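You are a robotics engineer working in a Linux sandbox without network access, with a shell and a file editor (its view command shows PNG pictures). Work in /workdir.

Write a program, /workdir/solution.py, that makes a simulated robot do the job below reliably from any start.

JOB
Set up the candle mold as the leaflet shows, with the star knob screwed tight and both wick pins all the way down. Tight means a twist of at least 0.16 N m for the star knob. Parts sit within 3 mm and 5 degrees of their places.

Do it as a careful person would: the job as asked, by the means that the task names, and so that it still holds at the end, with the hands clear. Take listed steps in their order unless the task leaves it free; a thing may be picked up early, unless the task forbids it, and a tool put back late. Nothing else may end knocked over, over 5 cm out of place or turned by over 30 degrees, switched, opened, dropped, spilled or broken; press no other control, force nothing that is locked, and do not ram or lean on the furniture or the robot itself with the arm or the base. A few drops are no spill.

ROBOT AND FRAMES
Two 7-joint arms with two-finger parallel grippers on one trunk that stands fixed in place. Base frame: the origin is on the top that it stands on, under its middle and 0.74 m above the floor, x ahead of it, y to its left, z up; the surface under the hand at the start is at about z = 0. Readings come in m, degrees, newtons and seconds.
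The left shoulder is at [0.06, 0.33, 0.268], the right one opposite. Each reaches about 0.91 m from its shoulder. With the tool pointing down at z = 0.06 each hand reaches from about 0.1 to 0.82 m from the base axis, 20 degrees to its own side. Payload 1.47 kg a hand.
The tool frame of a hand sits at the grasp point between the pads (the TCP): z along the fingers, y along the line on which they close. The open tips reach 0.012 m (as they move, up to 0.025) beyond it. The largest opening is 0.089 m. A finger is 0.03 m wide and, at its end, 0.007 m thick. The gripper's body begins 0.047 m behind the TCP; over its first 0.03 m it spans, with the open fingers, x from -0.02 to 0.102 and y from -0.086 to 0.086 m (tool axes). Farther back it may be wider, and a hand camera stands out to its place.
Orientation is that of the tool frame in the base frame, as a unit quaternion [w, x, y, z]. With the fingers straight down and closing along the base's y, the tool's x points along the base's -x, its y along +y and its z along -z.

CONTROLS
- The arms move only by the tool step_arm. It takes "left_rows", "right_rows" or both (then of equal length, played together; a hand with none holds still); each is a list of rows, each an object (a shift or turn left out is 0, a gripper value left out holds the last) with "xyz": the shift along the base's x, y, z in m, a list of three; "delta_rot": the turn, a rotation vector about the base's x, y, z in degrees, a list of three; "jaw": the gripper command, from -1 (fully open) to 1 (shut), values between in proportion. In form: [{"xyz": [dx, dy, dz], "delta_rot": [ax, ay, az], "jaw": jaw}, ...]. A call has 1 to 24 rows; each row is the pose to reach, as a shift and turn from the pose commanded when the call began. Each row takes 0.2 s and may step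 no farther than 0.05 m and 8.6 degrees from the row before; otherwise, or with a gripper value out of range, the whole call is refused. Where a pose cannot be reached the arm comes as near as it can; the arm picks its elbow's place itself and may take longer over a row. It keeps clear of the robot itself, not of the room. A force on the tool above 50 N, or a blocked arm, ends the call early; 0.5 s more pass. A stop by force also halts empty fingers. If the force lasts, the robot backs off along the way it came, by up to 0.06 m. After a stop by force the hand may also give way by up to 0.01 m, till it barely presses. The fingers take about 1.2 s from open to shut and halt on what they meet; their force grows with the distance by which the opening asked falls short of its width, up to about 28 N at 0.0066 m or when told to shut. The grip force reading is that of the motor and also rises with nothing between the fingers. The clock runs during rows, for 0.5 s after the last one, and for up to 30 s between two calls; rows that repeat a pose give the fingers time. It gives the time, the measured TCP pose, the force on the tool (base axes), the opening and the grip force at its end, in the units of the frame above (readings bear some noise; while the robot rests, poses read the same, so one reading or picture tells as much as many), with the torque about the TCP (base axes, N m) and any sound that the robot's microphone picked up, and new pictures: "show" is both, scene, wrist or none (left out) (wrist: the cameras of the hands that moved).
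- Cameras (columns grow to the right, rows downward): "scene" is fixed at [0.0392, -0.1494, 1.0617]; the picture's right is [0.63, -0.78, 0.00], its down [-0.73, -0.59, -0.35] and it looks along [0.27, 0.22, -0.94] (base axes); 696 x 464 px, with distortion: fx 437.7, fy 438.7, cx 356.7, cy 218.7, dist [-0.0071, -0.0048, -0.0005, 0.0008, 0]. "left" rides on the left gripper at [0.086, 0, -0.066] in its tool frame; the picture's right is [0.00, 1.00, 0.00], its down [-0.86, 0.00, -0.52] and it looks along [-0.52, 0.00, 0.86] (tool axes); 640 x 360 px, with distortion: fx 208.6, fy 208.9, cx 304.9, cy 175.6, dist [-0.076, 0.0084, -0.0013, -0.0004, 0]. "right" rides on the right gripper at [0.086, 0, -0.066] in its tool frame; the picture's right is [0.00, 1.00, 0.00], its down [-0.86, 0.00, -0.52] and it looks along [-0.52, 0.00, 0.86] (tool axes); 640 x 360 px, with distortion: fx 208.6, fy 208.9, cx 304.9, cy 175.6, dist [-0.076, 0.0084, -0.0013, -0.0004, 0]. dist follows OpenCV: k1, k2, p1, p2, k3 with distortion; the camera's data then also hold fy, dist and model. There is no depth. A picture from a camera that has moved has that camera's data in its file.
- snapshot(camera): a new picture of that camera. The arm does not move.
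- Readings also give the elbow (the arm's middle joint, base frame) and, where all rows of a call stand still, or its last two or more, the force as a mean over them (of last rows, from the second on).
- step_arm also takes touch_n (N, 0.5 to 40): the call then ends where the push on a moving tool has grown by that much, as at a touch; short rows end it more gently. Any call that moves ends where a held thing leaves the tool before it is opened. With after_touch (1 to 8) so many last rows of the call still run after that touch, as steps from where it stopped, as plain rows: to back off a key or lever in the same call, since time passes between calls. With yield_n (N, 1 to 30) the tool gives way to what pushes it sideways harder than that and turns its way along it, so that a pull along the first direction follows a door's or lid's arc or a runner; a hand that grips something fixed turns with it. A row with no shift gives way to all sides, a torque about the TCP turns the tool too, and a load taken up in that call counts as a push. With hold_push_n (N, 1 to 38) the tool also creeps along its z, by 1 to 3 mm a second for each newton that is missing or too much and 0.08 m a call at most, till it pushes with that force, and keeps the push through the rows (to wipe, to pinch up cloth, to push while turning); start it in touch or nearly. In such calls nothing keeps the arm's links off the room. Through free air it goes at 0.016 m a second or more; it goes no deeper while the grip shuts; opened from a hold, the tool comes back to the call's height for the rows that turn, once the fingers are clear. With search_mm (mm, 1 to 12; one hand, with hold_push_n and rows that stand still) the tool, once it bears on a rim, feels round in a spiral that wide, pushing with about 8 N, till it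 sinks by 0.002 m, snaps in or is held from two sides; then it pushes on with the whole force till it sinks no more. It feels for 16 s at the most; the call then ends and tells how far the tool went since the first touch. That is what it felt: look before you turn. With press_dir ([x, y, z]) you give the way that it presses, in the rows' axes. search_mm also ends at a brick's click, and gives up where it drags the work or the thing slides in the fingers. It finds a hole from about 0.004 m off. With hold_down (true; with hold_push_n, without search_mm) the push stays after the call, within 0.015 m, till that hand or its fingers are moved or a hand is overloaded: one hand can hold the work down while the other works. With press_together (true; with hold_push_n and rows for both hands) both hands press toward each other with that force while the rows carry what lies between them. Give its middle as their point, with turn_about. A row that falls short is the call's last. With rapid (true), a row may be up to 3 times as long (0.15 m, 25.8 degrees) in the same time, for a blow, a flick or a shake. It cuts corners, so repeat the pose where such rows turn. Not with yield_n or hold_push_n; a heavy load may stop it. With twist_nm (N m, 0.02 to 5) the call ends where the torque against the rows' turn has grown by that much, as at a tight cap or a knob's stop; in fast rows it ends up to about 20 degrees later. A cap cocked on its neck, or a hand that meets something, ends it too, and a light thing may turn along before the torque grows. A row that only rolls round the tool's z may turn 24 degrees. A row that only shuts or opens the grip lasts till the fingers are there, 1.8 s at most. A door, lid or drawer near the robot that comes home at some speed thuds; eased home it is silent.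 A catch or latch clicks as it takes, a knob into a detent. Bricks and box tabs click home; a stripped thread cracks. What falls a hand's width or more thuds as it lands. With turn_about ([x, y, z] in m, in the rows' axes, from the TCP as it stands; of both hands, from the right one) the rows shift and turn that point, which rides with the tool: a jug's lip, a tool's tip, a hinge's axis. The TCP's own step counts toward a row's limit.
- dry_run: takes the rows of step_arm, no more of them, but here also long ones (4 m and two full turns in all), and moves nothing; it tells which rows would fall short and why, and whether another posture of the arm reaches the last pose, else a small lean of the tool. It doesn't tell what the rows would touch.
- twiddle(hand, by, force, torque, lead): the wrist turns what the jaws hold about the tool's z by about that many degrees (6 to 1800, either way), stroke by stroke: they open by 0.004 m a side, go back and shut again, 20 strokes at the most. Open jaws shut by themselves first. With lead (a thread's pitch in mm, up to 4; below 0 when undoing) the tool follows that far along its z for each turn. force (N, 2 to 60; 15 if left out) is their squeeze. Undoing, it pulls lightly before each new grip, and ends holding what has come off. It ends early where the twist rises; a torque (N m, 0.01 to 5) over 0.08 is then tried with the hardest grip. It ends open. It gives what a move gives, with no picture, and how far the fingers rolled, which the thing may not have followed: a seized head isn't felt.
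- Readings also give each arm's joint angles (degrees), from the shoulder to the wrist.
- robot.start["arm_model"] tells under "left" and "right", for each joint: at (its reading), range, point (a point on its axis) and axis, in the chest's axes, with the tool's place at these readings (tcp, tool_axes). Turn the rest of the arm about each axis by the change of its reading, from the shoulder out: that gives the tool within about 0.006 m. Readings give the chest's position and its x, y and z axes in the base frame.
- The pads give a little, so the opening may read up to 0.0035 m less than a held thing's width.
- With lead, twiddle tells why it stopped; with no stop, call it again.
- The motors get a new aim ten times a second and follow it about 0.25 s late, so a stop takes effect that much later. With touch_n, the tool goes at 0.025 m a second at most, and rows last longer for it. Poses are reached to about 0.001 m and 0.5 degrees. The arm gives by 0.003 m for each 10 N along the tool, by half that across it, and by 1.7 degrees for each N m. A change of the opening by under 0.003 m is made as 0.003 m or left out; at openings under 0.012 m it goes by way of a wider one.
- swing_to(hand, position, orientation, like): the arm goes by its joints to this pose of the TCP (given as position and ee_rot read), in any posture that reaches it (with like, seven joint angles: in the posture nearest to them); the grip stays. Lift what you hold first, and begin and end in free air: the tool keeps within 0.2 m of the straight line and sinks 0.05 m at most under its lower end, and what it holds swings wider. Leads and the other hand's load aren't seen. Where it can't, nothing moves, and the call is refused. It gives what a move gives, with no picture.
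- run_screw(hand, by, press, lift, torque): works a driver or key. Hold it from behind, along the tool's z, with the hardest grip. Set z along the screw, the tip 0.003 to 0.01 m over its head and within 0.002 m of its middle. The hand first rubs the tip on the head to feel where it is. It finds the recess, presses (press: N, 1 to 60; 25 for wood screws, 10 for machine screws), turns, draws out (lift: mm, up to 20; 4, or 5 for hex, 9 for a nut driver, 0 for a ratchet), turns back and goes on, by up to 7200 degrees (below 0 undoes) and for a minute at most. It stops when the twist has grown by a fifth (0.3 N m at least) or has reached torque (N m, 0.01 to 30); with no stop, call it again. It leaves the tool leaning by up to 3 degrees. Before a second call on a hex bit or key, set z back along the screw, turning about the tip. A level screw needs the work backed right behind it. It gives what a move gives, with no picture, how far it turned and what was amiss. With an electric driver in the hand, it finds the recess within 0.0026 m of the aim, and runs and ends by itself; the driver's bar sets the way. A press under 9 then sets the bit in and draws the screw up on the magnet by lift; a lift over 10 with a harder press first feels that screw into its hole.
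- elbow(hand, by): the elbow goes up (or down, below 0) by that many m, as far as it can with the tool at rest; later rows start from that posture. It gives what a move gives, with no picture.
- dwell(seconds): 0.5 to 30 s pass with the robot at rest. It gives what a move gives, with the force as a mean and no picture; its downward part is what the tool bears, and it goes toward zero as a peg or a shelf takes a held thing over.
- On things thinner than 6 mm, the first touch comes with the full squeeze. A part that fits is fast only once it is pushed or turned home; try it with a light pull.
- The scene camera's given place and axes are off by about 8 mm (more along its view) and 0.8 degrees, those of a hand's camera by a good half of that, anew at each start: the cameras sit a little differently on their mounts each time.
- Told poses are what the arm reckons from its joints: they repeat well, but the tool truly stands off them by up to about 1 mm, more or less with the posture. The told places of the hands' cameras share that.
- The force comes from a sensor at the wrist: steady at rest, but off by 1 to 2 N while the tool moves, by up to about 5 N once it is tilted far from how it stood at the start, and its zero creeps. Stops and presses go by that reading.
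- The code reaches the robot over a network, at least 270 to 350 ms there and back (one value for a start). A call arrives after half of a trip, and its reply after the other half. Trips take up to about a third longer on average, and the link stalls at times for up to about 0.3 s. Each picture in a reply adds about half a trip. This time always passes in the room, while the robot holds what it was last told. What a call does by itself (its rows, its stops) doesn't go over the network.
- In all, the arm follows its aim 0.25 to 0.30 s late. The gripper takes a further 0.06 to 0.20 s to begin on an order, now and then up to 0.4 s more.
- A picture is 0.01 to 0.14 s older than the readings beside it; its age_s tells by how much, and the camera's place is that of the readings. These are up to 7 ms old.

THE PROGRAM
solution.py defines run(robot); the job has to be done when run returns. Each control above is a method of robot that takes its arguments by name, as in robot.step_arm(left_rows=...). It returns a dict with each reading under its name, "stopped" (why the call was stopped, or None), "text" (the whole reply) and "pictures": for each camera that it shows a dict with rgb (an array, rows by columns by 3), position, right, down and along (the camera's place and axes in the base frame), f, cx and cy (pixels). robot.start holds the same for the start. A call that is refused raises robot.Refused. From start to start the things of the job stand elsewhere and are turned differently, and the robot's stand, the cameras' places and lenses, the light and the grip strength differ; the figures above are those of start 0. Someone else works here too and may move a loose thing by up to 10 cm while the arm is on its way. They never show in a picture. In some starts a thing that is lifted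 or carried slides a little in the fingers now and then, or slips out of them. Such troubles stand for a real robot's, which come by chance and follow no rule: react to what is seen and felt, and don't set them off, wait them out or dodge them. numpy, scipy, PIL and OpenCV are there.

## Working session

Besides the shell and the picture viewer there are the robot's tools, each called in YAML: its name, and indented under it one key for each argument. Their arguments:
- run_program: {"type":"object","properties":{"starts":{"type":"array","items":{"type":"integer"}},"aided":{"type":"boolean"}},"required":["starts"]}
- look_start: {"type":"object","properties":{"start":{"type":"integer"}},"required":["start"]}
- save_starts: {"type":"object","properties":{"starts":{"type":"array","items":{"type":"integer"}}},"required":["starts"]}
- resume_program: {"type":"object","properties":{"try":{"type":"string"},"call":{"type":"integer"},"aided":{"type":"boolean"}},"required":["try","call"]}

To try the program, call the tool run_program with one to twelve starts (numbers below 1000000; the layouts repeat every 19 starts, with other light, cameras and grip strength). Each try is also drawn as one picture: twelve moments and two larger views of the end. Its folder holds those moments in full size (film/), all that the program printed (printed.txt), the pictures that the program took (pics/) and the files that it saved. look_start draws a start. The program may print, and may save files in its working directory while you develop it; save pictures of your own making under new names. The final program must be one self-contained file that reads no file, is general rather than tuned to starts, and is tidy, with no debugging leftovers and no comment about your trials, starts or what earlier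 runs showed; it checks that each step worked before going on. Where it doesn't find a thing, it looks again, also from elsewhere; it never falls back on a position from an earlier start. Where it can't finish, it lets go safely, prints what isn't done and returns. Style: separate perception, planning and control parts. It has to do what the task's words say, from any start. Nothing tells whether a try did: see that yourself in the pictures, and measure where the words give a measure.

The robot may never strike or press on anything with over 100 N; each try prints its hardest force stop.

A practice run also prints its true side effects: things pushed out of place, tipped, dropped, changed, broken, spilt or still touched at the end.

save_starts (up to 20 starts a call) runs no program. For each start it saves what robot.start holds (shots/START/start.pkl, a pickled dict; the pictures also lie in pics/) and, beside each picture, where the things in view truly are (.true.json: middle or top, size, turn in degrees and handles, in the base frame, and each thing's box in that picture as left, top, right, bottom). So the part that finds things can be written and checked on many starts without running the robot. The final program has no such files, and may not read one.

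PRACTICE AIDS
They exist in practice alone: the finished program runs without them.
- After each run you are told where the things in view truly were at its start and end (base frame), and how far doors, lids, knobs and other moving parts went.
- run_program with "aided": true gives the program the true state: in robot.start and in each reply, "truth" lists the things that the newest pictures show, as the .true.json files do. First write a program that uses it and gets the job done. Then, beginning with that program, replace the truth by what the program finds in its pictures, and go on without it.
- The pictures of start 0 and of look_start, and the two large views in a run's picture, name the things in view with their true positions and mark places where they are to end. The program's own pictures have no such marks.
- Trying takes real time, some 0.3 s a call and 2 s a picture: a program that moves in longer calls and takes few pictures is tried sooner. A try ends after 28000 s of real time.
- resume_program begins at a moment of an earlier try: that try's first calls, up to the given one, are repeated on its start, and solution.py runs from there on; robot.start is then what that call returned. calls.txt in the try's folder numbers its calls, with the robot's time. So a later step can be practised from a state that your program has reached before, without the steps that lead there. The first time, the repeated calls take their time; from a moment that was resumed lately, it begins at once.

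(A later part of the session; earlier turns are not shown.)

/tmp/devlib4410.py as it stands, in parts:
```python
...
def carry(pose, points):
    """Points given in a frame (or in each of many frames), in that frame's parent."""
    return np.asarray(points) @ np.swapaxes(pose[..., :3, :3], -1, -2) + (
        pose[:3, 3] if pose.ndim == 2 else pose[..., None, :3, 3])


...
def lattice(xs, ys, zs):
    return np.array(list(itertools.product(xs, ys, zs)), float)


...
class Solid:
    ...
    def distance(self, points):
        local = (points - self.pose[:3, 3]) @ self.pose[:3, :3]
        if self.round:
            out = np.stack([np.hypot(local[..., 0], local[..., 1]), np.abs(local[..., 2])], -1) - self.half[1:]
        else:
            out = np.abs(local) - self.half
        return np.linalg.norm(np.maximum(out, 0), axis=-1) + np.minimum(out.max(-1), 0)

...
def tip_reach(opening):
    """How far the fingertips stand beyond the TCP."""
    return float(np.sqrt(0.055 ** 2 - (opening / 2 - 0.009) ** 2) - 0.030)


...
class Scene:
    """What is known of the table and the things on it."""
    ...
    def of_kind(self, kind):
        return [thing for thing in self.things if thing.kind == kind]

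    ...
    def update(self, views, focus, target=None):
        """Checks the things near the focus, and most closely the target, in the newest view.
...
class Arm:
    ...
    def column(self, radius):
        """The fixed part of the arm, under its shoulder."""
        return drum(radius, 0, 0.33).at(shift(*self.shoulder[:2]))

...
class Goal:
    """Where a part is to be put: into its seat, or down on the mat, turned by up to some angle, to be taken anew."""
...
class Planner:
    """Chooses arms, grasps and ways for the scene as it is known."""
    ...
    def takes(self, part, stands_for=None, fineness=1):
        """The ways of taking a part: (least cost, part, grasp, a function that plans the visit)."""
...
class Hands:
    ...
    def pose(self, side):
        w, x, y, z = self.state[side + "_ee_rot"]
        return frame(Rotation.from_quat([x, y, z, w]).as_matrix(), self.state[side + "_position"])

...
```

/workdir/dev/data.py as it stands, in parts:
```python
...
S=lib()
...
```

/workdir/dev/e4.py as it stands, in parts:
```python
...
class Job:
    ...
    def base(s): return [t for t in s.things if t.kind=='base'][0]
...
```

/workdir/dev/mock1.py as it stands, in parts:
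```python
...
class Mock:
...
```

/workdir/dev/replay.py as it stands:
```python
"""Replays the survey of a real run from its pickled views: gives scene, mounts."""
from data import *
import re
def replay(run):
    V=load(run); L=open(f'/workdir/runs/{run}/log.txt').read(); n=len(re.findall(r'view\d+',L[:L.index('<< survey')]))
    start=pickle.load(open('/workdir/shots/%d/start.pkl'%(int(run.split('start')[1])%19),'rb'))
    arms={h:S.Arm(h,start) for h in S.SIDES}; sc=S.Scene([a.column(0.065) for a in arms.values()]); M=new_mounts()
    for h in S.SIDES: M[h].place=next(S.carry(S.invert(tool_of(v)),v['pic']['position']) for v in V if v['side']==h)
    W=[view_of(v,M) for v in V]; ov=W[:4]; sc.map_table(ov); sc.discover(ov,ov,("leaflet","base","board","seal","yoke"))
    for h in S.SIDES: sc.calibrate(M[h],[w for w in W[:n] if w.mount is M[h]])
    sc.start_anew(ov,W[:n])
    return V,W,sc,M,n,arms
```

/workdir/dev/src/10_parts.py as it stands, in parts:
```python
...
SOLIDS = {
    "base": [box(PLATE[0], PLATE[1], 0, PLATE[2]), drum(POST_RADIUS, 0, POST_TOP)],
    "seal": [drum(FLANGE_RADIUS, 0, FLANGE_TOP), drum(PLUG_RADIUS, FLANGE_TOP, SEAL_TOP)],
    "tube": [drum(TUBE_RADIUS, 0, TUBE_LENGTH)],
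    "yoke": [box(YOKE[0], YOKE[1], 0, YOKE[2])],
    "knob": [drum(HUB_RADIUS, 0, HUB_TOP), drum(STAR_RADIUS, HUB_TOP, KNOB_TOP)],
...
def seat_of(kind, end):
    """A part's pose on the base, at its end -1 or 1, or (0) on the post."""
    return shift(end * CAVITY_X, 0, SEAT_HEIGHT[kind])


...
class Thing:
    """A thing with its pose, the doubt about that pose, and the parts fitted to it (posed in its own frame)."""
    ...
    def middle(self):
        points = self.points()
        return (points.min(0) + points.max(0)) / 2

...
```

```bash
cd /workdir; cat dev/src/30_planning.py; cat dev/dbg.py
```

```text
# ======================================================================================================
# Planning
# ======================================================================================================

UPPER_ARM = np.array([0.0525, 0.0, 0.293])
FOREARM = np.array([-0.0775, 0.0, 0.3425])
WRIST_TO_TCP = np.array([-0.076, 0.0, 0.247])
TOOL_FLIP = np.diag([-1.0, -1.0, 1.0])
LEAST_ELBOW_BEND = 33.0
FAR = 0.03
ARM_ROOM = box(1.1, 1.3, 0, 0.75, x=0.35)

# Rows of balls that cover the right arm, with the bridges beside its joints; the left arm is its mirror image.
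# Each is (the joint that carries it, its ends as seen from the shoulder, elbow or wrist, how many balls, radius).
LINKS = [(1, (0, 0.08, 0), (0, 0.08, 0.13), 3, 0.06), (2, UPPER_ARM / 4, UPPER_ARM, 4, 0.075),
         (3, (0, -0.085, 0), (-0.0775, -0.085, 0.1), 3, 0.062), (3, (-0.039, 0, 0.051), (-0.0775, 0, 0.103), 2, 0.07),
         (4, (0, 0, -0.192), (0, 0, 0), 5, 0.064), (4, (0, -0.078, -0.065), (0, -0.078, 0), 3, 0.053),
         (5, (-0.038, 0, 0), (-0.076, 0, 0), 2, 0.058), (5, (-0.076, 0, 0.038), (-0.076, 0, 0.077), 2, 0.058)]
LINK_JOINTS, LINK_RADII = (np.repeat([link[i] for link in LINKS], [link[3] for link in LINKS]) for i in (0, 4))


def rot(axis, radians):
    return spin(axis, np.degrees(radians))[..., :3, :3]


def hand_balls(opening):
    """Balls (centres in the tool frame, radii with their safety margins) that cover the hand."""
    pad, tip = opening / 2, tip_reach(opening)
    swing = np.arcsin((pad - 0.009) / 0.055) + np.radians(27)
    pivot = np.array([0, 0.035, -0.091])
    knuckle = pivot + 0.049 * np.array([0, np.sin(swing), np.cos(swing)])
    across = np.linspace(-0.0145, 0.0145, 7)
    finger = [(lattice(across, (pad + 0.0005, pad + 0.0065), (tip - 0.0005, tip - 0.006)), 0.002),
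              (lattice(across, (pad + 0.0005, pad + 0.0125), tip - np.array([0.013, 0.021, 0.029])), 0.003),
              (lattice((-0.009, 0, 0.009), (pad + 0.009,), tip - np.array([0.038, 0.048])), 0.012),
              (np.linspace([0, pad + 0.011, tip - 0.046], knuckle, 5), 0.013),
              (np.linspace(knuckle, pivot, 4)[1:3], 0.013)]
    body = [(lattice((-0.008, 0.008), np.linspace(-0.04, 0.04, 7), (-0.059, -0.075)), 0.017),
            (lattice((-0.005, 0.005), np.linspace(-0.03, 0.03, 5), (-0.097,)), 0.027),
            (lattice((0,), (-0.018, 0, 0.018), (-0.122, -0.145)), 0.041),
            (lattice((-0.045, -0.034), (-0.008, 0.008), (-0.092, -0.106, -0.12)), 0.017),
            (np.linspace([0.035, 0, -0.122], [0.08, 0, -0.092], 6), 0.012),
            (lattice((0.085, 0.101), (-0.007, 0.007), (-0.069, -0.087)), 0.021)]
    groups = finger + [(centres * (1, -1, 1), radius) for centres, radius in finger] + body
    return (np.vstack([centres for centres, _ in groups]),
            np.concatenate([np.full(len(centres), radius) for centres, radius in groups]))


class Arm:
    """Kinematics of one arm; joint angles are in degrees, as the robot reads them."""

    def __init__(self, side, start):
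        model = start["arm_model"][side]
        self.side = side
        self.shoulder = np.array(model["point"][0]) + start["chest position"]
        self.signs = np.where(np.arange(7) % 2, 1.0, np.sign(model["axis"][0][2]))
        self.low, self.high = np.array(model["range"]).T + [[6.0], [-6.0]]
        self.low[3] = LEAST_ELBOW_BEND
        self.links = [(joint, np.linspace(first, last, count) * (1, -OUTWARD[side], 1))
                      for joint, first, last, count, _ in LINKS]

    def column(self, radius):
        """The fixed part of the arm, under its shoulder."""
        return drum(radius, 0, 0.33).at(shift(*self.shoulder[:2]))

    def room_to_roll(self, joints):
        """How far the last joint can still turn the tool clockwise about its z."""
        last = np.asarray(joints)[..., 6]
        return self.high[6] - last if self.signs[6] > 0 else last - self.low[6]

    def _chain(self, joints):
        angles = np.radians(np.asarray(joints) * self.signs)
        turns = list(itertools.accumulate((rot("zy"[i % 2], angles[..., i]) for i in range(7)), np.matmul))
        elbow = self.shoulder + turns[2] @ UPPER_ARM
        wrist = elbow + turns[3] @ FOREARM
        return turns, elbow, wrist, wrist + turns[5] @ WRIST_TO_TCP

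    def tool(self, joints):
        turns, _, _, tcp = self._chain(joints)
        pose = np.zeros(tcp.shape[:-1] + (4, 4)) + np.eye(4)
        pose[..., :3, :3], pose[..., :3, 3] = turns[6] @ TOOL_FLIP, tcp
        return pose

    def link_balls(self, joints):
        """Centres of balls (with LINK_RADII) along the upper arm, the forearm and the wrist."""
        turns, elbow, wrist, _ = self._chain(joints)
        origins = [self.shoulder] * 3 + [elbow, wrist, wrist]
        return np.concatenate([origins[joint][..., None, :] + centres @ np.swapaxes(turns[joint], -1, -2)
                               for joint, centres in self.links], -2)

    def within_limits(self, joints):
        return ((joints > self.low) & (joints < self.high)).all(-1)

    def postures(self, pose):
        """All joint angles, in steps of the last joint, that give this tool pose."""
        last = np.radians(np.arange(-168.0, 169.0, 1.5))
        hand = pose[:3, :3] @ TOOL_FLIP @ rot("z", -last)
        to_wrist = pose[:3, 3] - hand @ WRIST_TO_TCP - self.shoulder
        upper, fore = np.linalg.norm(UPPER_ARM), np.linalg.norm(FOREARM)
        cosine = ((to_wrist ** 2).sum(1) - upper ** 2 - fore ** 2) / (2 * upper * fore)
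        bend = (np.arccos(np.clip(cosine, -1, 1)) + np.arctan2(UPPER_ARM[0], UPPER_ARM[2])
                - np.arctan2(FOREARM[0], FOREARM[2]))
        span = UPPER_ARM + rot("y", bend) @ FOREARM
        lean = np.arctan2(span[:, 0], span[:, 2])
        line, hinge = unit(to_wrist), hand[:, :, 1]
        along = (hinge * line).sum(1)
        across = hinge - along[:, None] * line
        swivel = -along / (np.tan(bend - lean) * np.linalg.norm(across, axis=1) + 1e-12)
        valid = (np.abs(cosine) < 1) & (np.abs(swivel) < 1)
        swivel, across, found = np.clip(swivel, -1, 1)[:, None], unit(across), []
        for turn, flip in itertools.product((1, -1), repeat=2):
            out = swivel * across + turn * np.sqrt(1 - swivel ** 2) * np.cross(line, across)
            arm = np.stack([out, np.cross(line, out), line], -1) @ rot("y", -lean)
            rest = np.swapaxes(arm @ rot("y", bend), 1, 2) @ hand
            angles = [np.arctan2(flip * arm[:, 1, 2], flip * arm[:, 0, 2]),
                      flip * np.arccos(np.clip(arm[:, 2, 2], -1, 1)),
                      np.arctan2(flip * arm[:, 2, 1], -flip * arm[:, 2, 0]), bend,
                      np.arctan2(-rest[:, 0, 1], rest[:, 1, 1]), np.arctan2(-rest[:, 2, 0], rest[:, 2, 2]), last]
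            joints = np.degrees(np.stack(angles, 1)) * self.signs
            found.append(joints[valid & self.within_limits(joints)])
        return np.vstack(found)

    def strain(self, joints):
        """How awkward postures are: 0 for an upright elbow and joints far from their ends."""
        room = np.minimum(joints - self.low, self.high - joints)
        return ((joints[..., 2] / 70) ** 2 + (joints[..., 4] / 110) ** 2 + (joints[..., 0] / 200) ** 2
                + 2.0 * (joints[..., 5] < -5) + (np.maximum(0, 1 - room / 25) ** 2).sum(-1))

    def follow(self, joints, poses):
        """The joint path of least motion along straight lines through poses, or None if there is none."""
        joints = np.array(joints, float)
        path, last = [joints], self.tool(joints)
        for corner in poses:
            for goal in between(last, corner, 0.012, 5.0):
                for _ in range(2):
                    turns, elbow, wrist, tcp = self._chain(joints)
                    axes = np.array([turns[i][:, 2 - i % 2] for i in range(7)]) * self.signs[:, None]
                    pivots = np.array([self.shoulder] * 3 + [elbow, wrist, wrist, tcp])
                    jacobian = np.vstack([np.cross(axes, tcp - pivots).T, axes.T])
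                    way, turn = difference(frame(turns[6] @ TOOL_FLIP, tcp), goal)
                    step = np.linalg.lstsq(jacobian, np.r_[way, np.radians(turn)], rcond=None)[0]
                    joints = joints + np.degrees(step)
                if np.abs(joints - path[-1]).max() > 14 or not self.within_limits(joints):
                    return None
                path.append(joints)
            last = corner


class Space:
    """What one arm has to keep clear of: the table, the things on it and the rest of the robot."""

    def __init__(self, arm, solids, other_arm, other_joints):
        self.arm = arm
        self.solids = solids + MAST + [other_arm.column(0.09)]
        self.column = arm.column(0.09)
        hand, radii = hand_balls(FULL_OPENING)
        self.other = np.vstack([other_arm.link_balls(other_joints), carry(other_arm.tool(other_joints), hand[::3])])
        self.other_radii = np.r_[LINK_RADII + 0.015, radii[::3] + 0.06]

    def gaps(self, centres, radii, solids):
        """For each set of balls, its least gap (up to FAR) to the table, the other arm and each solid."""
        flat, sizes = centres.reshape(-1, 3), np.tile(radii, len(centres))
        low, high = flat.min(0) - radii.max() - FAR, flat.max(0) + radii.max() + FAR
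        gaps = np.full((len(solids) + 2, len(flat)), FAR)
        gaps[0] = np.minimum(flat[:, 2] - sizes, FAR)
        near = ((self.other + self.other_radii[:, None] > low) & (self.other - self.other_radii[:, None] < high)).all(1)
        if near.any():
            gaps[1] = np.minimum((cdist(flat, self.other[near]) - self.other_radii[near]).min(1) - sizes, FAR)
        for row, solid in zip(gaps[2:], solids):
            middle, extent = solid.pose[:3, 3], np.abs(solid.pose[:3, :3]) @ solid.half
            if (middle + extent > low).all() and (middle - extent < high).all():
                close = np.flatnonzero(np.abs(flat[:, 2] - middle[2]) - sizes < extent[2] + FAR)
                row[close] = np.minimum(solid.distance(flat[close]) - sizes[close], FAR)
        return gaps.reshape(len(gaps), len(centres), -1).min(2).T

    def hand_gaps(self, poses, opening):
        centres, radii = hand_balls(opening)
        return self.gaps(carry(np.asarray(poses), centres), radii, self.solids + [self.column])

    def load_gaps(self, poses, load):
        """Gaps of a held part, whose pose is given in the tool frame."""
        points = np.vstack([solid.surface() for solid in load.solids()])
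        return self.gaps(carry(np.asarray(poses), points), np.full(len(points), 0.003), self.solids + [self.column])

    def link_gaps(self, path):
        """The least gap of the links to anything, and of the hand and the forearm to their own upper arm."""
        balls, upper, lower = self.arm.link_balls(path), LINK_JOINTS < 3, LINK_JOINTS > 3
        hand, sizes = hand_balls(FULL_OPENING)
        ends = np.concatenate([carry(self.arm.tool(path), hand[::5]), balls[:, lower]], 1)
        sizes = np.r_[sizes[::5] + 0.035, LINK_RADII[lower] - 0.03]
        own = np.linalg.norm(ends[:, :, None] - balls[:, None, upper], axis=-1) - sizes[:, None] - LINK_RADII[upper]
        return np.min([self.gaps(balls, LINK_RADII, self.solids).min(1), own.min((1, 2)),
                       (self.column.distance(balls[:, lower]) - LINK_RADII[lower]).min(1) + 0.03], 0)

    def path_gaps(self, path, opening, load=None):
        poses = self.arm.tool(path)
        gaps = np.minimum(self.link_gaps(path), self.hand_gaps(poses, opening).min(1))
        return gaps if load is None else np.minimum(gaps, self.load_gaps(poses, load).min(1))


class Route:
    """A search for swings, straight lines in joint space, from one posture to another."""

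    def __init__(self, space, start, goal, opening, load, barred):
        self.space, self.arm, self.opening, self.load, self.barred = space, space.arm, opening, load, barred
        self.ends = np.array([start, goal], float)
        self.end_places = self.arm.tool(self.ends)[:, :3, 3]
        self.end_gaps = space.path_gaps(self.ends, opening, load)

    def is_clear(self, start, end):
        """Whether a swing is allowed and free, with more room away from the route's ends than at them."""
        if any(np.allclose((start, end), leg, atol=3) for leg in self.barred):
            return False
        path = np.linspace(start, end, int(np.abs(end - start).max() / 3) + 3)
        tcp = self.arm.tool(path)[:, :3, 3]
        chord = unit(tcp[-1] - tcp[0])
        along = np.clip((tcp - tcp[0]) @ chord, 0, np.linalg.norm(tcp[-1] - tcp[0]))
        if (np.linalg.norm(tcp - tcp[0] - along[:, None] * chord, axis=1).max() > 0.16
                or tcp[:, 2].min() < min(tcp[0, 2], tcp[-1, 2]) - 0.03):
            return False
        needed = np.minimum((self.end_gaps - 0.002 + 0.1 * cdist(tcp, self.end_places)).min(1), 0.02)
        return bool((self.space.path_gaps(path, self.opening, self.load) >= needed).all())

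    def low_stops(self):
        """Postures a little over the ends and the straight line between them, or beside that line."""
        for share, rise, outward in itertools.product((0, 0.25, 0.5, 0.75, 1), (0.025, 0.06), (0.0, 0.08)):
            seed, place = ((1 - share) * start + share * end for start, end in (self.ends, self.end_places))
            place = place + rise * UP + outward * unit(place * (1, 1, 0))
            path = self.arm.follow(seed, [frame(self.arm.tool(seed)[:3, :3], place)])
            if path is not None:
                yield path[-1]

    def high_stops(self):
        """Postures high over each end, and upright ones between the ends."""
        for seed, rise, inward in itertools.product(self.ends, (0.06, 0.14, 0.24), (0.0, 0.1, 0.2)):
            pose = self.arm.tool(seed)
            home = unit((self.arm.shoulder - pose[:3, 3]) * (1, 1, 0))
            path = self.arm.follow(seed, [moved(pose, rise * UP + inward * home)])
            if path is not None:
                yield path[-1]
        for blend, back in itertools.product(np.linspace(*self.ends, 5), (-10.0, -35.0)):
            joints = np.array([blend[0] + blend[2], back, 0.0, 85.0 - back, 0.0, 95.0, blend[6]])
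            if self.arm.within_limits(joints):
                yield joints

    def random_stops(self):
        """The postures along a way that is found by growing a tree from each end; none if the trees don't meet."""
        random, trees = np.random.default_rng(len(self.barred)), [[[end]] for end in self.ends]

        def extend(tree, target):
            trail = min(tree, key=lambda trail: np.linalg.norm(trail[-1] - target))
            while (gap := np.abs(target - trail[-1]).max()) > 0.01:
                joints = trail[-1] + (target - trail[-1]) * min(1, 30 / gap)
                if ARM_ROOM.distance(self.arm.link_balls(joints)).max() > 0 or not self.is_clear(trail[-1], joints):
                    break
                trail = trail + [joints]
                tree.append(trail)
            return trail

        for turn in range(200):
            aim = self.ends[0] + random.random() * (self.ends[1] - self.ends[0]) + random.normal(0, 20 + turn / 4, 7)
            trail = extend(trees[turn % 2], np.clip(aim, self.arm.low, self.arm.high))
            other = extend(trees[1 - turn % 2], trail[-1])
            if np.allclose(other[-1], trail[-1], atol=0.02):
                return trail[1:] + other[1:-1]
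        return []

    def shortest(self, stops):
        """The postures after the start on the shortest free way by these stops, or None."""
        nodes, queue, reached = [*self.ends, *stops], [(0.0, 0, ())], set()
        while queue:
            cost, node, trail = heapq.heappop(queue)
            if node in reached or trail and not self.is_clear(nodes[trail[-1]], nodes[node]):
                continue
            if node == 1:
                return [nodes[i] for i in trail[1:] + (1,)]
            reached.add(node)
            for other in set(range(len(nodes))) - reached:
                step, ahead, behind = (np.abs(nodes[a] - nodes[b]).max()
                                       for a, b in ((node, other), (other, 1), (node, 1)))
                heapq.heappush(queue, (cost + step + ahead - behind + 50 * (other != 1), other, trail + (node,)))
        return None

    def find(self):
        """The first free way among ever more roundabout ones; a load is kept low if it can be.

        The more swings were refused, the more roundabout the first way that is tried.
        """
        choices = [list] + [self.low_stops] * bool(self.load) + [self.high_stops, self.random_stops]
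        first = min(len(self.barred) * 2 // 3, len(choices) - 1)
        return next(filter(None, (self.shortest(stops()) for stops in choices[first:])), None)


# ---- development only: logging
import pickle, time, traceback
LOG = open('log.txt', 'w')
def say(*a): print(*a, file=LOG, flush=True)
def r1(v, k=1000, n=1): return np.round(np.array(v, float) * k, n).tolist()
class Spy:
    def __init__(s, robot):
        s.r = robot; s.start = robot.start; s.Refused = robot.Refused; s.state = robot.start; s.n = 0; s.calls = 0; s.truth = []
    def __getattr__(s, name):
        def call(**k):
            try: o = getattr(s.r, name)(**k)
            except s.r.Refused as e: say('   REFUSED', name, e); raise
            s.calls += 1
            if 'left_position' in o: s.state = o
            if name == 'snapshot':
                s.n += 1; s.truth = o.get('truth', [])
                pickle.dump(dict(tag='', side=k['camera'], pic=o['pictures'][k['camera']], truth=s.truth, state={a: b for a, b in s.state.items() if a not in ('pictures', 'text', 'truth', 'arm_model')}), open('view%03d.pkl' % s.n, 'wb'))
                say(f'   c{s.calls} view{s.n}')
            else:
                h = k.get('hand') or ('left' if 'left_rows' in k else 'right'); rows = k.get(h + '_rows'); d = ''
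                if rows: d = f"{len(rows)}x " + ' '.join(f"{a}={r1(b) if a == 'xyz' else r1(b, 1, 2)}" for a, b in rows[-1].items() if a != 'delta_rot' or np.abs(b).max() > 0.05)
                opts = {a: b for a, b in k.items() if a not in ('hand', 'position', 'orientation', 'like', 'press_dir') and not a.endswith('_rows')}
                say(f"   c{s.calls} t{o['time_s']:.0f} {name[:5]} {h[0]} {d} {opts or ''} -> {r1(o[h + '_position'])} F{o[h + '_contact_force']} Tz{o[h + '_ft_torque'][2]} op{o[h + '_opening'] * 1000:.1f}/{o[h + '_grasp_force']:.0f} {(o['stopped'] or '')[:110]}" + (' SOUND ' + str(o.get('heard')) if o.get('heard') else ''))
            return o
        return call
def err_of(spy, thing):
    out = []
    for t in things_from_truth(spy.truth):
        if t.kind == thing.kind:
            c = carry(thing.pose, [0, 0, t.height / 2]); out.append((np.linalg.norm(c - t.centre), r1(c - t.centre), round(thing.tilt, 1), t.raw['tilt'], round((heading(thing.pose) - t.raw['yaw'] + 30) % 60 - 30, 1)))
    return min(out)[1:] if out else None
def run(robot):
    if not robot.start.get('pictures'): robot.start['pictures'] = {h: robot.snapshot(camera=h)['pictures'][h] for h in SIDES}
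    spy = Spy(robot); job = Job(spy); plans = []; t0 = time.process_time()
    def wrap(name, before=None, after=None):
        obj = job if hasattr(job, name) else job.hands if hasattr(job.hands, name) else job.planner
        f = getattr(obj, name)
        def g(*a):
            say('>>', name, before(*a) if before else '')
            try: o = f(*a)
            except Trouble as e: say('!!', name, type(e).__name__, e); raise
            if after: say('<<', name, after(o, *a))
            return o
        setattr(obj, name, g)
    def taking(t):
        plans.append(f'{t.part.kind[:2]}:{t.take.side[0]}{t.grasp.pitch}' + '*' * (not t.goal.on_mold)); return plans[-1], round(float(t.cost), 1)
    wrap('take', taking); wrap('deliver'); wrap('set_down'); wrap('search'); wrap('insert'); wrap('screw_down', None, lambda o, *a: o); wrap('fetch', None, lambda o, *a: round(time.process_time() - t0))
    wrap('lower', None, lambda o, *a: round(o * 1000, 1)); wrap('start_thread', None, lambda o, a: o); wrap('sight', None, lambda o, *a: (r1(o[:3, 3]), r1(job.hold.place[:3, 3])))
    wrap('survey', None, lambda o: [(t.kind, r1(t.pose[:3, 3], n=0), round(t.tilt)) for t in job.scene.things])
    shares, fits, scene = {}, [], job.scene
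    follow, measure_on, best_guess, plain_fit = scene.follow, scene.measure_on, scene.best_guess, fit
    def spy_follow(thing, view, old):
        o = follow(thing, view, old); shares[old] = o[0]; return o
    def spy_on(mold, part, *a):
        share, pose = measure_on(mold, part, *a); T = invert(mold.pose @ part.pose) @ pose
        say('report', part.kind, round(share, 2), r1(T[:3, 3]), round(angle_between(T[:3, 2], UP), 1)); return share, pose
    def spy_fit(things, *a):
        o = plain_fit(things, *a)
        if len(things) == 1 and scene.held and things[0].kind == scene.held.kind: fits.append(round(float(o[0][0]), 2))
        return o
    scene.follow, scene.measure_on, globals()['fit'] = spy_follow, spy_on, spy_fit
    wrap('look_at', None, lambda o, t, *a: (t.kind, err_of(spy, t), round(float(shares.get(t, -1)), 2)))
    wrap('check_hold', None, lambda o, v: (err_of(spy, job.scene.held), fits[-4:]))
    if 'prepare' in globals(): prepare(job, spy)
    try:
        job.assemble(); job.finish()
    except Exception:
        traceback.print_exc(file=LOG); LOG.flush(); raise
    print(' '.join(plans), 'cpu', round(time.process_time() - t0))
```

```bash
cd /workdir; sed -n 78,125p runs/037_start128/log.txt | cut -c1-230; echo; grep -h -A22 -E ">> take \('se:[rl]-(15|30|45)" runs/0[23]*/log.txt | grep -E "take|jaw=1.0" | cut -c1-200 | head -100
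```

```text
   c50 t128 step_ l 3x xyz=[0.6, -0.2, 95.9] delta_rot=[-0.13, -0.01, 0.2]  -> [241.2, 164.6, 173.2] F[0.3, 0.0, 0.0] Tz-0.01 op68.3/0 
>> fetch 
<< fetch 41
>> take ('se:l-15', 8.0)
   c51 t138 step_ l 1x jaw=-0.37  -> [241.9, 164.4, 173.3] F[0.1, -0.1, 0.0] Tz-0.02 op61.2/0 
   c52 t142 swing l   -> [212.8, 284.1, 175.4] F[0.0, -0.1, 0.1] Tz-0.01 op61.2/0 
>> look_at 
   c53 view17
<< look_at ('seal', None, 0.97)
   c54 t144 step_ l 3x xyz=[0.0, -0.0, -92.0]  -> [211.8, 284.1, 83.2] F[-0.1, -0.1, 0.4] Tz0.0 op61.2/0 
>> look_at 
   c55 view18
<< look_at ('seal', None, 0.95)
   c56 t148 step_ l 7x xyz=[-11.2, -1.6, -40.1] delta_rot=[-0.22, -0.13, -0.14] {'touch_n': 5} -> [201.4, 282.9, 43.5] F[0.0, -0.1, 0.3] Tz-0.01 op61.2/0 
   c57 t150 step_ l 1x jaw=1.0  -> [202.5, 282.2, 46.1] F[-0.4, -0.2, 3.2] Tz0.0 op38.8/25 stopped in row 1 (left hand): the force on the tool passed its limit at 50 N (the readings are from after the 
   c58 t152 step_ l 4x xyz=[-1.1, 0.3, 132.8] delta_rot=[0.38, 0.03, 0.01]  -> [200.8, 282.1, 178.4] F[0.1, -0.2, -0.5] Tz-0.02 op38.8/25 
   c59 view19
>> check_hold 
<< check_hold (None, [0.13, 0.42, 0.43, 0.44])
>> deliver 
   c60 t156 swing l   -> [261.9, 74.8, 183.7] F[0.2, 0.0, -0.4] Tz0.0 op38.8/25 
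>> insert 
>> sight 
>> look_at 
   c61 view20
>> check_hold 
<< check_hold (None, [0.39, 0.39, 0.39, 0.4])
<< look_at ('base', None, 0.86)
<< sight ([263.4, 76.0, 47.9], [13.0, 0.8, 35.7])
   c62 t160 step_ l 9x xyz=[1.2, 1.5, -122.9]  -> [263.6, 76.6, 59.8] F[0.4, -0.1, -0.1] Tz0.0 op38.8/26 
>> sight 
>> look_at 
   c63 view21
>> check_hold 
<< check_hold (None, [0.31, 0.31, 0.32, 0.31])
<< look_at ('base', None, 0.73)
<< sight ([263.6, 75.6, 47.7], [13.0, 1.2, 35.6])
   c64 t162 step_ l 1x xyz=[0.2, -0.4, -7.2] delta_rot=[0.02, -0.03, 0.07]  -> [263.5, 75.5, 52.4] F[0.2, 0.1, -0.3] Tz0.01 op38.8/25 
>> lower 
   c65 t165 step_ l 7x xyz=[0.0, 0.0, -6.7] {'touch_n': 3} -> [263.6, 75.4, 47.3] F[0.3, -0.3, 0.5] Tz0.0 op38.8/26 stopped in row 7 (left hand): the force on the tool changed by as much as was asked; the commanded pose now li
   c66 t166 step_ l 3x xyz=[0.0, 0.0, 0.0] {'hold_push_n': 5} -> [263.6, 75.4, 47.1] F[-1.1, 1.7, 5.4] Tz0.02 op38.8/25 
<< lower -0.6
   c67 t168 step_ l 1x jaw=-0.37  -> [263.5, 75.5, 47.1] F[0.3, -0.1, 0.0] Tz0.0 op60.9/0 
   c68 t170 step_ l 2x xyz=[5.0, -9.1, 38.6]  -> [268.3, 66.3, 84.4] F[0.3, -0.2, 0.2] Tz-0.02 op60.9/0 
   c69 view22
report seal 0.88 [1.4, 0.5, -0.4] 0.7
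   c70 t172 step_ l 3x xyz=[-1.3, -1.0, 89.3] delta_rot=[-0.06, 0.12, -0.24]  -> [267.5, 65.3, 174.0] F[0.1, 0.1, 0.4] Tz0.0 op60.9/0 
>> fetch 

>> take ('se:r-30', 8.4)
   c60 t169 step_ r 1x jaw=1.0  -> [203.4, 273.5, 39.7] F[-1.1, 0.7, 0.2] Tz-0.09 op45.2/25 
>> take ('se:r-30', 8.5)
   c75 t202 step_ r 1x jaw=1.0  -> [203.4, 273.2, 39.3] F[-0.3, -0.2, 0.4] Tz-0.02 op45.4/26 
>> take ('se:r-30', 8.6)
   c60 t177 step_ r 1x jaw=1.0  -> [203.8, 272.7, 40.0] F[0.0, 0.3, 0.5] Tz-0.01 op46.0/24 
>> take ('se:r-30', 7.3)
   c59 t152 step_ r 1x jaw=1.0  -> [204.9, 273.4, 39.4] F[0.7, 0.1, 0.8] Tz0.04 op44.8/25 
>> take ('se:l-15', 7.7)
   c57 t154 step_ l 1x jaw=1.0  -> [202.1, 282.1, 45.6] F[0.1, -0.9, 6.7] Tz0.0 op41.3/25 
>> take ('se:l-15', 7.6)
   c57 t156 step_ l 1x jaw=1.0  -> [202.2, 281.2, 46.1] F[1.6, -3.0, 6.3] Tz0.03 op38.1/27 
>> take ('se:r-30', 6.7)
   c54 t139 step_ r 1x jaw=1.0  -> [206.0, 272.5, 39.0] F[-0.2, -0.8, 0.3] Tz0.01 op46.1/26 
>> take ('se:r-30', 7.8)
   c59 t163 step_ r 1x jaw=1.0  -> [203.2, 271.6, 40.8] F[-0.2, -1.1, 3.4] Tz0.03 op45.1/21 
>> take ('se:r-30', 8.2)
   c60 t179 step_ r 1x jaw=1.0  -> [206.5, 272.5, 40.0] F[1.4, 0.0, 0.1] Tz0.1 op44.9/25 
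>> take ('se:r-30', 7.9)
!! take Moved things at the seal are not as they were
>> take ('se:r-30', 7.8)
   c64 t180 step_ r 1x jaw=1.0  -> [204.3, 273.1, 39.8] F[-0.4, -0.1, -0.2] Tz-0.03 op45.6/27 
>> take ('se:l-15', 7.9)
   c76 t231 step_ l 1x jaw=1.0  -> [200.8, 282.5, 43.4] F[-0.3, 0.5, 0.6] Tz0.02 op46.1/23 
>> take ('se:l-30', 7.5)
   c55 t161 step_ l 1x jaw=1.0  -> [206.0, 273.2, 39.6] F[0.2, 0.7, 4.2] Tz0.1 op44.9/25 
>> take ('se:r-15', 7.8)
!! take Barred no free way was found for the right arm
>> take ('se:r-30', 8.0)
!! take Barred no free way was found for the right arm
>> take ('se:r60', 8.7)
!! take Moved things at the seal are not as they were
>> take ('se:r60', 8.5)
>> take ('se:r-30', 7.9)
   c76 t208 step_ r 1x jaw=1.0  -> [206.3, 272.7, 39.4] F[1.4, 0.6, -0.2] Tz0.12 op45.2/26 
>> take ('se:l-30*', 13.6)
!! take Moved things at the seal are not as they were
>> take ('se:r0', 1.8)
!! take Moved things at the seal are not as they were
>> take ('se:l-15', 7.7)
   c57 t152 step_ l 1x jaw=1.0  -> [203.0, 282.0, 45.4] F[-1.2, 2.7, 5.8] Tz0.04 op42.5/22 
>> take ('se:r-30', 7.3)
   c55 t140 step_ r 1x jaw=1.0  -> [204.8, 273.8, 39.7] F[0.1, -0.3, 0.4] Tz0.02 op45.5/26 
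>> take ('se:l-15', 7.7)
   c57 t155 step_ l 1x jaw=1.0  -> [200.7, 281.4, 43.8] F[-1.1, 0.7, 4.0] Tz0.01 op45.1/26 
>> take ('se:l-15', 7.7)
   c63 t181 step_ l 1x jaw=1.0  -> [200.5, 281.9, 43.7] F[-1.2, 0.5, 3.8] Tz0.02 op44.9/25 
>> take ('se:r-30', 8.2)
   c60 t182 step_ r 1x jaw=1.0  -> [203.5, 272.3, 38.8] F[-0.7, -0.1, 0.1] Tz-0.05 op46.1/24 
>> take ('se:r-30', 8.5)
   c60 t186 step_ r 1x jaw=1.0  -> [204.3, 273.0, 38.9] F[-0.2, -0.4, 0.2] Tz0.01 op45.1/26 
>> take ('se:r-30', 8.1)
   c54 t152 step_ r 1x jaw=1.0  -> [205.8, 271.2, 41.2] F[-0.2, 0.0, -0.5] Tz-0.03 op44.5/24 
>> take ('se:r-30', 8.0)
   c60 t161 step_ r 1x jaw=1.0  -> [205.8, 274.2, 40.0] F[-0.1, 0.4, 0.2] Tz-0.02 op46.1/20 
>> take ('se:r-30', 6.9)
   c54 t127 step_ r 1x jaw=1.0  -> [206.1, 272.7, 39.5] F[0.0, 0.1, 0.5] Tz0.0 op44.9/24 
>> take ('se:l-15', 8.0)
   c57 t150 step_ l 1x jaw=1.0  -> [202.5, 282.2, 46.1] F[-0.4, -0.2, 3.2] Tz0.0 op38.8/25 stopped in row 1 (left hand): the force on the tool passed its limit at 50 N (the readings are from after the
>> take ('se:r-30', 7.2)
   c60 t158 step_ r 1x jaw=1.0  -> [204.7, 273.2, 39.7] F[-0.7, 0.1, 0.3] Tz-0.03 op44.8/26 
>> take ('se:r-30', 8.1)
   c60 t186 step_ r 1x jaw=1.0  -> [205.6, 273.2, 39.1] F[0.1, 0.6, -0.1] Tz0.03 op45.6/26 
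>> take ('se:r-30', 6.1)
   c81 t194 step_ r 1x jaw=1.0  -> [205.3, 279.2, 39.2] F[-0.2, -0.7, 1.0] Tz0.03 op46.5/20 
```

```bash
cd /workdir/dev; export OMP_NUM_THREADS=1; sed -n 1,40p mock1.py | cut -c1-220; cat s12.py | head -20; time python3 plan1.py 0 7 8 10 14 15 18
```

```text
"""Offline closed-loop mock: kinematics, crude contacts, flat renderer. usage: mock1.py start[:trouble] ..."""
import sys,pickle,json,time,glob,cv2,numpy as np
sys.path.insert(0,'/workdir/dev')
from data import S
from scipy.spatial.transform import Rotation
TILT={(8,'seal'):178,(10,'seal'):-2,(13,'knob'):-10,(16,'seal'):87,(18,'knob'):23}
def all_truth(st):
    d={}
    for k in (st%19,st%19+19):
      for f in glob.glob(f'/workdir/shots/{k}/pics/*.true.json'):
        for x in json.load(open(f))['things']: d[(x['name'],tuple(np.round(x['centre'],2)))]=x
    return list(d.values())
PAINT=dict(metal=(150,150,150),red=(190,40,35),yellow=(235,200,70),slate=(55,57,65),blue=(40,110,210),pale=(225,225,222)); PAINT['not mat']=(165,140,115); PAINT['pale or not mat']=(225,225,222)
class Mock:
    class Refused(Exception): pass
    def __init__(s,st,trouble='',seed=0):
        s.rng=np.random.default_rng(st+1000*seed); s.trouble=trouble
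        s.start=pickle.load(open(f'/workdir/shots/{st}/start.pkl','rb')); s.things=[]
        for t in S.things_from_truth(all_truth(st)):
            if any(u.kind==t.kind and np.linalg.norm(u.middle-t.middle)<0.02 for u in s.things): continue
            if t.kind in('seal','knob') and t.tilt>3:
                h=TILT.get((st%19,t.kind))
                if h is None:
                    b=min([u for u in S.things_from_truth(all_truth(st)) if u.kind=='board'],key=lambda u:np.linalg.norm(u.middle-t.centre)); d=t.centre-b.middle; h=np.degrees(np.arctan2(d[1],d[0])); h=90*round(h/90)
                t.pose=S.shift(*t.centre)@S.spin('z',h)@S.spin('y',t.raw['tilt'])@S.spin('z',30)@S.shift(z=-t.height/2)
            s.things.append(t)
        B=[t for t in s.things if t.kind=='board']; b0=[t for t in s.things if t.kind=='base'][0]
        if len(B)==1:
            c=np.mean([t.middle for t in s.things if t.kind=='pin'],0); s.things.append(S.Thing('board',S.shift(*(c*(1,1,0)))@S.spin('z',0)@S.shift(*(-c*(1,1,0)))@B[0].pose)); d=S.unit((c-B[0].middle)*(1,1,0)); ax=np.eye
        s.base=[t for t in s.things if t.kind=='base'][0]; s.base.pose=S.moved(s.base.pose,(0,0,-s.base.pose[2,3]))
        s.table=(-0.1,0.65,-0.5,0.7) if s.base.pose[0,3]<0.35 else (-0.1,1.05,-0.39,0.38)
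        s.arms={h:S.Arm(h,s.start) for h in S.SIDES}; s.q={h:np.array(s.start[h+'_joint angles']) for h in S.SIDES}; s.op={h:0.0889 for h in S.SIDES}
        s.mount={h:S.Mount(np.array([0.086,0,-0.066]),S.nudged(np.eye(4),s.rng.normal(size=6)*np.r_[[0.004]*3,[0.007]*3],np.zeros(3))) for h in S.SIDES}
        s.held={}; s.t=0; s.force=0; s.twist=0; s.knob=None; s.seated=[]; s.pics=0; s.carried=0; s.log=[]; s.side='left'
        s.start.update(s.out()); s.start['pictures']={h:s.picture(h,False) for h in S.SIDES}
    def tool(s,h): return s.arms[h].tool(s.q[h])
    def out(s,stopped=None):
        o=dict(stopped=stopped,time_s=round(s.t,1),text='')
        for h in S.SIDES:
            T=s.tool(h); x,y,z,w=Rotation.from_matrix(T[:3,:3]).as_quat()
from replay import *
import time,p7
for run in sys.argv[1:] or sorted(r.split('/')[-1] for r in glob.glob('/workdir/runs/01[27]*')):
    if run=='017_start44': continue
    t0=time.time(); V,W,sc,M,n,arms=replay(run); tr=p7.truth_of(V[:n]); T=[t for t in S.things_from_truth(tr) if t.kind=='leaflet'][0]
    print(run,'L%.1f'%(sc.of_kind('leaflet')[0].gap_to(T.pose)*1000),p7.report(sc,tr,[k for k in S.KIT if k!='leaflet']),'%.0fs'%(time.time()-t0),flush=True)
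0 se:r0(3)<1 3 27 j129> se:r-30(6)[7s]<2 2 15 j70> tu:r10(1)<2 6 26 j71> tu:r60(6)[20s]<2 2 37 j80> yo:r0(3)<1 1 17 j54> kn:r0(6)<2 7 50 j141> pi:r0(1)<1 1 11 j41> pi:l0(1)<1 1 17 j44> cpu 40
7 se:l10(5)[39s]<1 7 37 j68> se:l30(8)[8s]<1 2 22 j42> tu:r0(1)<1 3 35 j57> tu:r10(1)<2 3 33 j88> yo:r0(3)<2 3 22 j56> kn:l0(1)<1 1 22 j61> pi:r0(1)<1 1 13 j45> pi:l0(1)<1 1 16 j27> cpu 55
8 se:l0(5)[56s]<1 1 24 j114> se:l30(8)[8s]<1 1 20 j34> tu:r10(1)<2 6 27 j80> tu:r-40(6)[25s]<2 3 41 j203> yo:r0(3)<2 2 21 j57> kn:l0(1)<1 2 25 j75> pi:r0(1)<1 1 13 j44> pi:l0(1)<1 1 16 j27> cpu 96
10 se:r10(3)<1 2 40 j135> se:l-30(7)[9s]<1 2 21 j41> tu:r10(1)<2 3 25 j76> tu:l-60(6)[37s]<3 2 45 j90> yo:r0(3)<1 1 17 j55> kn:r0(6)<2 12 53 j143> pi:r0(1)<1 1 12 j101> pi:l0(1)<1 1 17 j68> cpu 57
14 se:l0(4)[17s]<1 1 25 j34> se:l30(8)[8s]<1 2 22 j39> tu:r10(1)<2 2 25 j80> tu:r60(6)[21s]<2 20 59 j155> yo:r0(3)<1 1 19 j57> kn:l0(1)<1 3 32 j74> pi:r0(1)<1 1 13 j44> pi:l0(1)<1 1 15 j26> cpu 53
15 se:l10(4)[24s]<1 1 31 j44> se:r-30(7)[8s]<2 2 15 j71> tu:r10(1)<3 3 25 j74> tu:r60(6)[24s]<2 4 34 j85> yo:r0(3)<1 1 18 j56> kn:l0(1)<1 3 30 j90> pi:r0(1)<1 1 12 j41> pi:l0(1)<1 1 16 j31> cpu 63
18 se:l20(5)[30s]<1 2 32 j45> se:r-30(7)[7s]<2 2 15 j73> tu:l0(1)<1 3 31 j58> tu:r10(1)<2 6 39 j91> yo:r0(3)<1 1 17 j54> kn:l-75(5)*[7s]<1 0 13 j93>90g0.0 kn:r75(4)*[8s]<1 0 7 j10>90g0.0 kn:r60(9)*[41s]<2 2 13 j84> kn:l0(1)<1 6 41 j97> pi:r0(1)<1 0 11 j45> pi:l0(1)<1 1 19 j31> cpu 101
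loaded 59 mean rise/len [0.026 0.245] high 2
real	7m47.926s
user	7m42.406s
sys	0m2.127s
```

```bash
cd /workdir/dev; export OMP_NUM_THREADS=1; cat > seal2.py <<'EOF'
"""the best ways of taking the cramped seal"""
import sys,time,numpy as np
from mock1 import Mock,S
def finger_pts(op):
    pad,tip=op/2,S.tip_reach(op)
    return np.vstack([S.lattice(np.linspace(-0.015,0.015,31),(s*pad,s*(pad+0.003),s*(pad+0.007)),(tip,tip-0.003,tip-0.006)) for s in(-1,1)])
def pen(kind,g):
    P=S.carry(g.pose,finger_pts(g.width)); return -min(s.distance(P).min() for s in S.SOLIDS[kind])*1000, P[:,2].min()*1000
for st in map(int,sys.argv[1:]):
    m=Mock(st); sc=S.Scene([a.column(0.065) for a in m.arms.values()]); sc.things=m.things; x0,x1,y0,y1=m.table
    sc.bare_spots=S.lattice(np.arange(0.14,x1-0.04,0.02),np.arange(y0+0.04,y1-0.04,0.02),(0,))
    P=S.Planner(m.arms,sc,m.q.get); m.q.update(P.rest)
    seals=sorted(sc.of_kind('seal'),key=lambda t:t.middle[1]); sc.things.remove(seals[0]); part=seals[1]
    print(st,'seal',part.middle.round(3),[(t.kind,t.middle.round(3)[:2].tolist()) for t in sc.things if np.linalg.norm(t.middle-part.middle)<0.15 and t is not part])
    m.base.fitted.append(S.Thing('seal',S.seat_of('seal',-1)))
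    goal=S.Goal(m.base.pose@S.seat_of('seal',1),True); res=[]
    for cost,_,g,plan in sorted(P.takes(part),key=lambda t:t[0]):
        if cost>6: break
        take=plan()
        if not take: continue
        put=P.put(take.side,part,g,goal,take.joints)
        res.append((cost+take.cost+(put.cost if put else 50),take.side,g.pitch,g.width,round(cost,1),round(take.cost,1),put and round(put.cost,1),np.round(pen('seal',g),1),(take.way_in[-1][:3,3]*1000).round(0)))
    for r in sorted(res,key=lambda r:r[0])[:12]: print('   ',round(r[0],1),*r[1:])
EOF
time python3 seal2.py 0 7 10 14
```

```text
0 seal [0.205 0.283 0.018] [('tube', [0.265, 0.37]), ('pin', [0.273, 0.281]), ('holder', [0.273, 0.281]), ('yoke', [0.332, 0.325]), ('board', [0.26, 0.325])]
    6.3 right -30 0.05 1.6 3.1 1.6 [-0.  3.] [205. 279.  39.]
    6.8 right -30 0.043 2.8 2.4 1.6 [3.1 2.5] [205. 273.  39.]
    6.9 left -30 0.05 1.6 4.0 1.2 [-0.  3.] [205. 279.  39.]
    7.2 left -30 0.043 2.8 3.1 1.3 [3.1 2.5] [205. 273.  39.]
    7.5 left 30 0.043 2.5 3.5 1.5 [3.1 2.5] [205. 273.  39.]
    7.5 left -30 0.043 3.2 3.4 0.9 [3. 7.] [205. 281.  44.]
    7.5 left 40 0.05 2.0 3.8 1.7 [-0.  3.] [205. 275.  39.]
    7.7 left 30 0.05 1.3 4.6 1.8 [-0.  3.] [205. 279.  39.]
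    7.8 left -15 0.043 3.0 4.1 0.7 [1.2 8.8] [202. 282.  44.]
    8.1 left 30 0.043 3.0 4.0 1.2 [3. 7.] [205. 281.  44.]
    8.1 left 45 0.043 3.2 3.3 1.7 [3.5 5.8] [205. 276.  42.]
    9.4 left 0 0.043 2.4 6.1 0.9 [-0. 11.] [214. 286.  44.]
7 seal [0.205 0.283 0.018] [('tube', [0.265, 0.37]), ('pin', [0.273, 0.281]), ('holder', [0.273, 0.281]), ('yoke', [0.332, 0.325]), ('board', [0.26, 0.325])]
    7.5 left 30 0.043 2.5 3.5 1.6 [3.1 2.5] [205. 273.  39.]
    7.7 left -15 0.043 3.0 4.1 0.6 [1.2 8.8] [202. 282.  44.]
    7.8 left 30 0.05 1.3 4.6 1.8 [-0.  3.] [205. 279.  39.]
    7.8 left 40 0.05 2.0 3.8 2.0 [-0.  3.] [205. 275.  39.]
    8.0 left -30 0.043 3.2 3.9 0.8 [3. 7.] [205. 281.  44.]
    8.3 left 30 0.043 3.0 4.0 1.3 [3. 7.] [205. 281.  44.]
    8.4 left 45 0.043 3.2 3.3 2.0 [3.5 5.8] [205. 276.  42.]
    9.3 left -10 0.05 0.6 7.1 1.6 [-0.  3.] [205. 283.  37.]
    9.4 left 0 0.043 2.4 6.1 0.8 [-0. 11.] [214. 286.  44.]
    9.8 left 0 0.043 2.0 6.7 1.1 [-0. 11.] [205. 283.  44.]
    10.2 left 60 0.043 3.4 4.2 2.5 [3.5 5.5] [203. 271.  39.]
    10.2 left 0 0.043 2.4 7.1 0.7 [-0. 11.] [212. 289.  44.]
10 seal [0.205 0.283 0.018] [('tube', [0.265, 0.37]), ('pin', [0.273, 0.281]), ('holder', [0.273, 0.281]), ('yoke', [0.332, 0.325]), ('board', [0.26, 0.325])]
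    6.8 left -30 0.05 1.6 3.9 1.3 [-0.  3.] [205. 279.  39.]
    7.2 right -30 0.043 2.8 2.4 1.9 [3.1 2.5] [205. 273.  39.]
    7.2 right -30 0.05 1.6 3.1 2.5 [-0.  3.] [205. 279.  39.]
    7.2 left -30 0.043 2.8 3.1 1.3 [3.1 2.5] [205. 273.  39.]
    7.5 left 40 0.05 2.0 3.7 1.7 [-0.  3.] [205. 275.  39.]
    7.5 left -30 0.043 3.2 3.4 0.9 [3. 7.] [205. 281.  44.]
    7.7 left 30 0.05 1.3 4.5 1.9 [-0.  3.] [205. 279.  39.]
    7.7 left 30 0.043 2.5 3.5 1.8 [3.1 2.5] [205. 273.  39.]
    7.8 left -15 0.043 3.0 4.1 0.7 [1.2 8.8] [202. 282.  44.]
    8.1 left -40 0.05 2.3 4.1 1.7 [-0.  3.] [205. 275.  39.]
    8.1 left 45 0.043 3.2 3.2 1.6 [3.5 5.8] [205. 276.  42.]
    8.2 left 30 0.043 3.0 4.0 1.3 [3. 7.] [205. 281.  44.]
14 seal [0.205 0.283 0.018] [('tube', [0.265, 0.37]), ('pin', [0.273, 0.281]), ('holder', [0.273, 0.281]), ('yoke', [0.332, 0.325]), ('board', [0.26, 0.325])]
    7.5 left 30 0.043 2.5 3.5 1.5 [3.1 2.5] [205. 273.  39.]
    7.6 left 40 0.05 2.0 3.7 1.8 [-0.  3.] [205. 275.  39.]
    7.7 left 30 0.05 1.3 4.6 1.8 [-0.  3.] [205. 279.  39.]
    7.7 left -15 0.043 3.0 4.1 0.6 [1.2 8.8] [202. 282.  44.]
    8.0 right -30 0.043 2.8 3.6 1.5 [3.1 2.5] [205. 273.  39.]
    8.0 left -30 0.043 3.2 3.9 0.8 [3. 7.] [205. 281.  44.]
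    8.2 left 30 0.043 3.0 4.0 1.2 [3. 7.] [205. 281.  44.]
    8.4 left 45 0.043 3.2 3.2 1.9 [3.5 5.8] [205. 276.  42.]
    8.4 left -30 0.043 2.8 4.3 1.3 [3.1 2.5] [205. 273.  39.]
    9.3 left -10 0.05 0.6 7.1 1.6 [-0.  3.] [205. 283.  37.]
    9.4 left 0 0.043 2.4 6.1 0.8 [-0. 11.] [214. 286.  44.]
    9.7 left 0 0.043 2.0 6.7 1.0 [-0. 11.] [205. 283.  44.]
real	0m38.153s
user	0m37.934s
sys	0m0.179s
```

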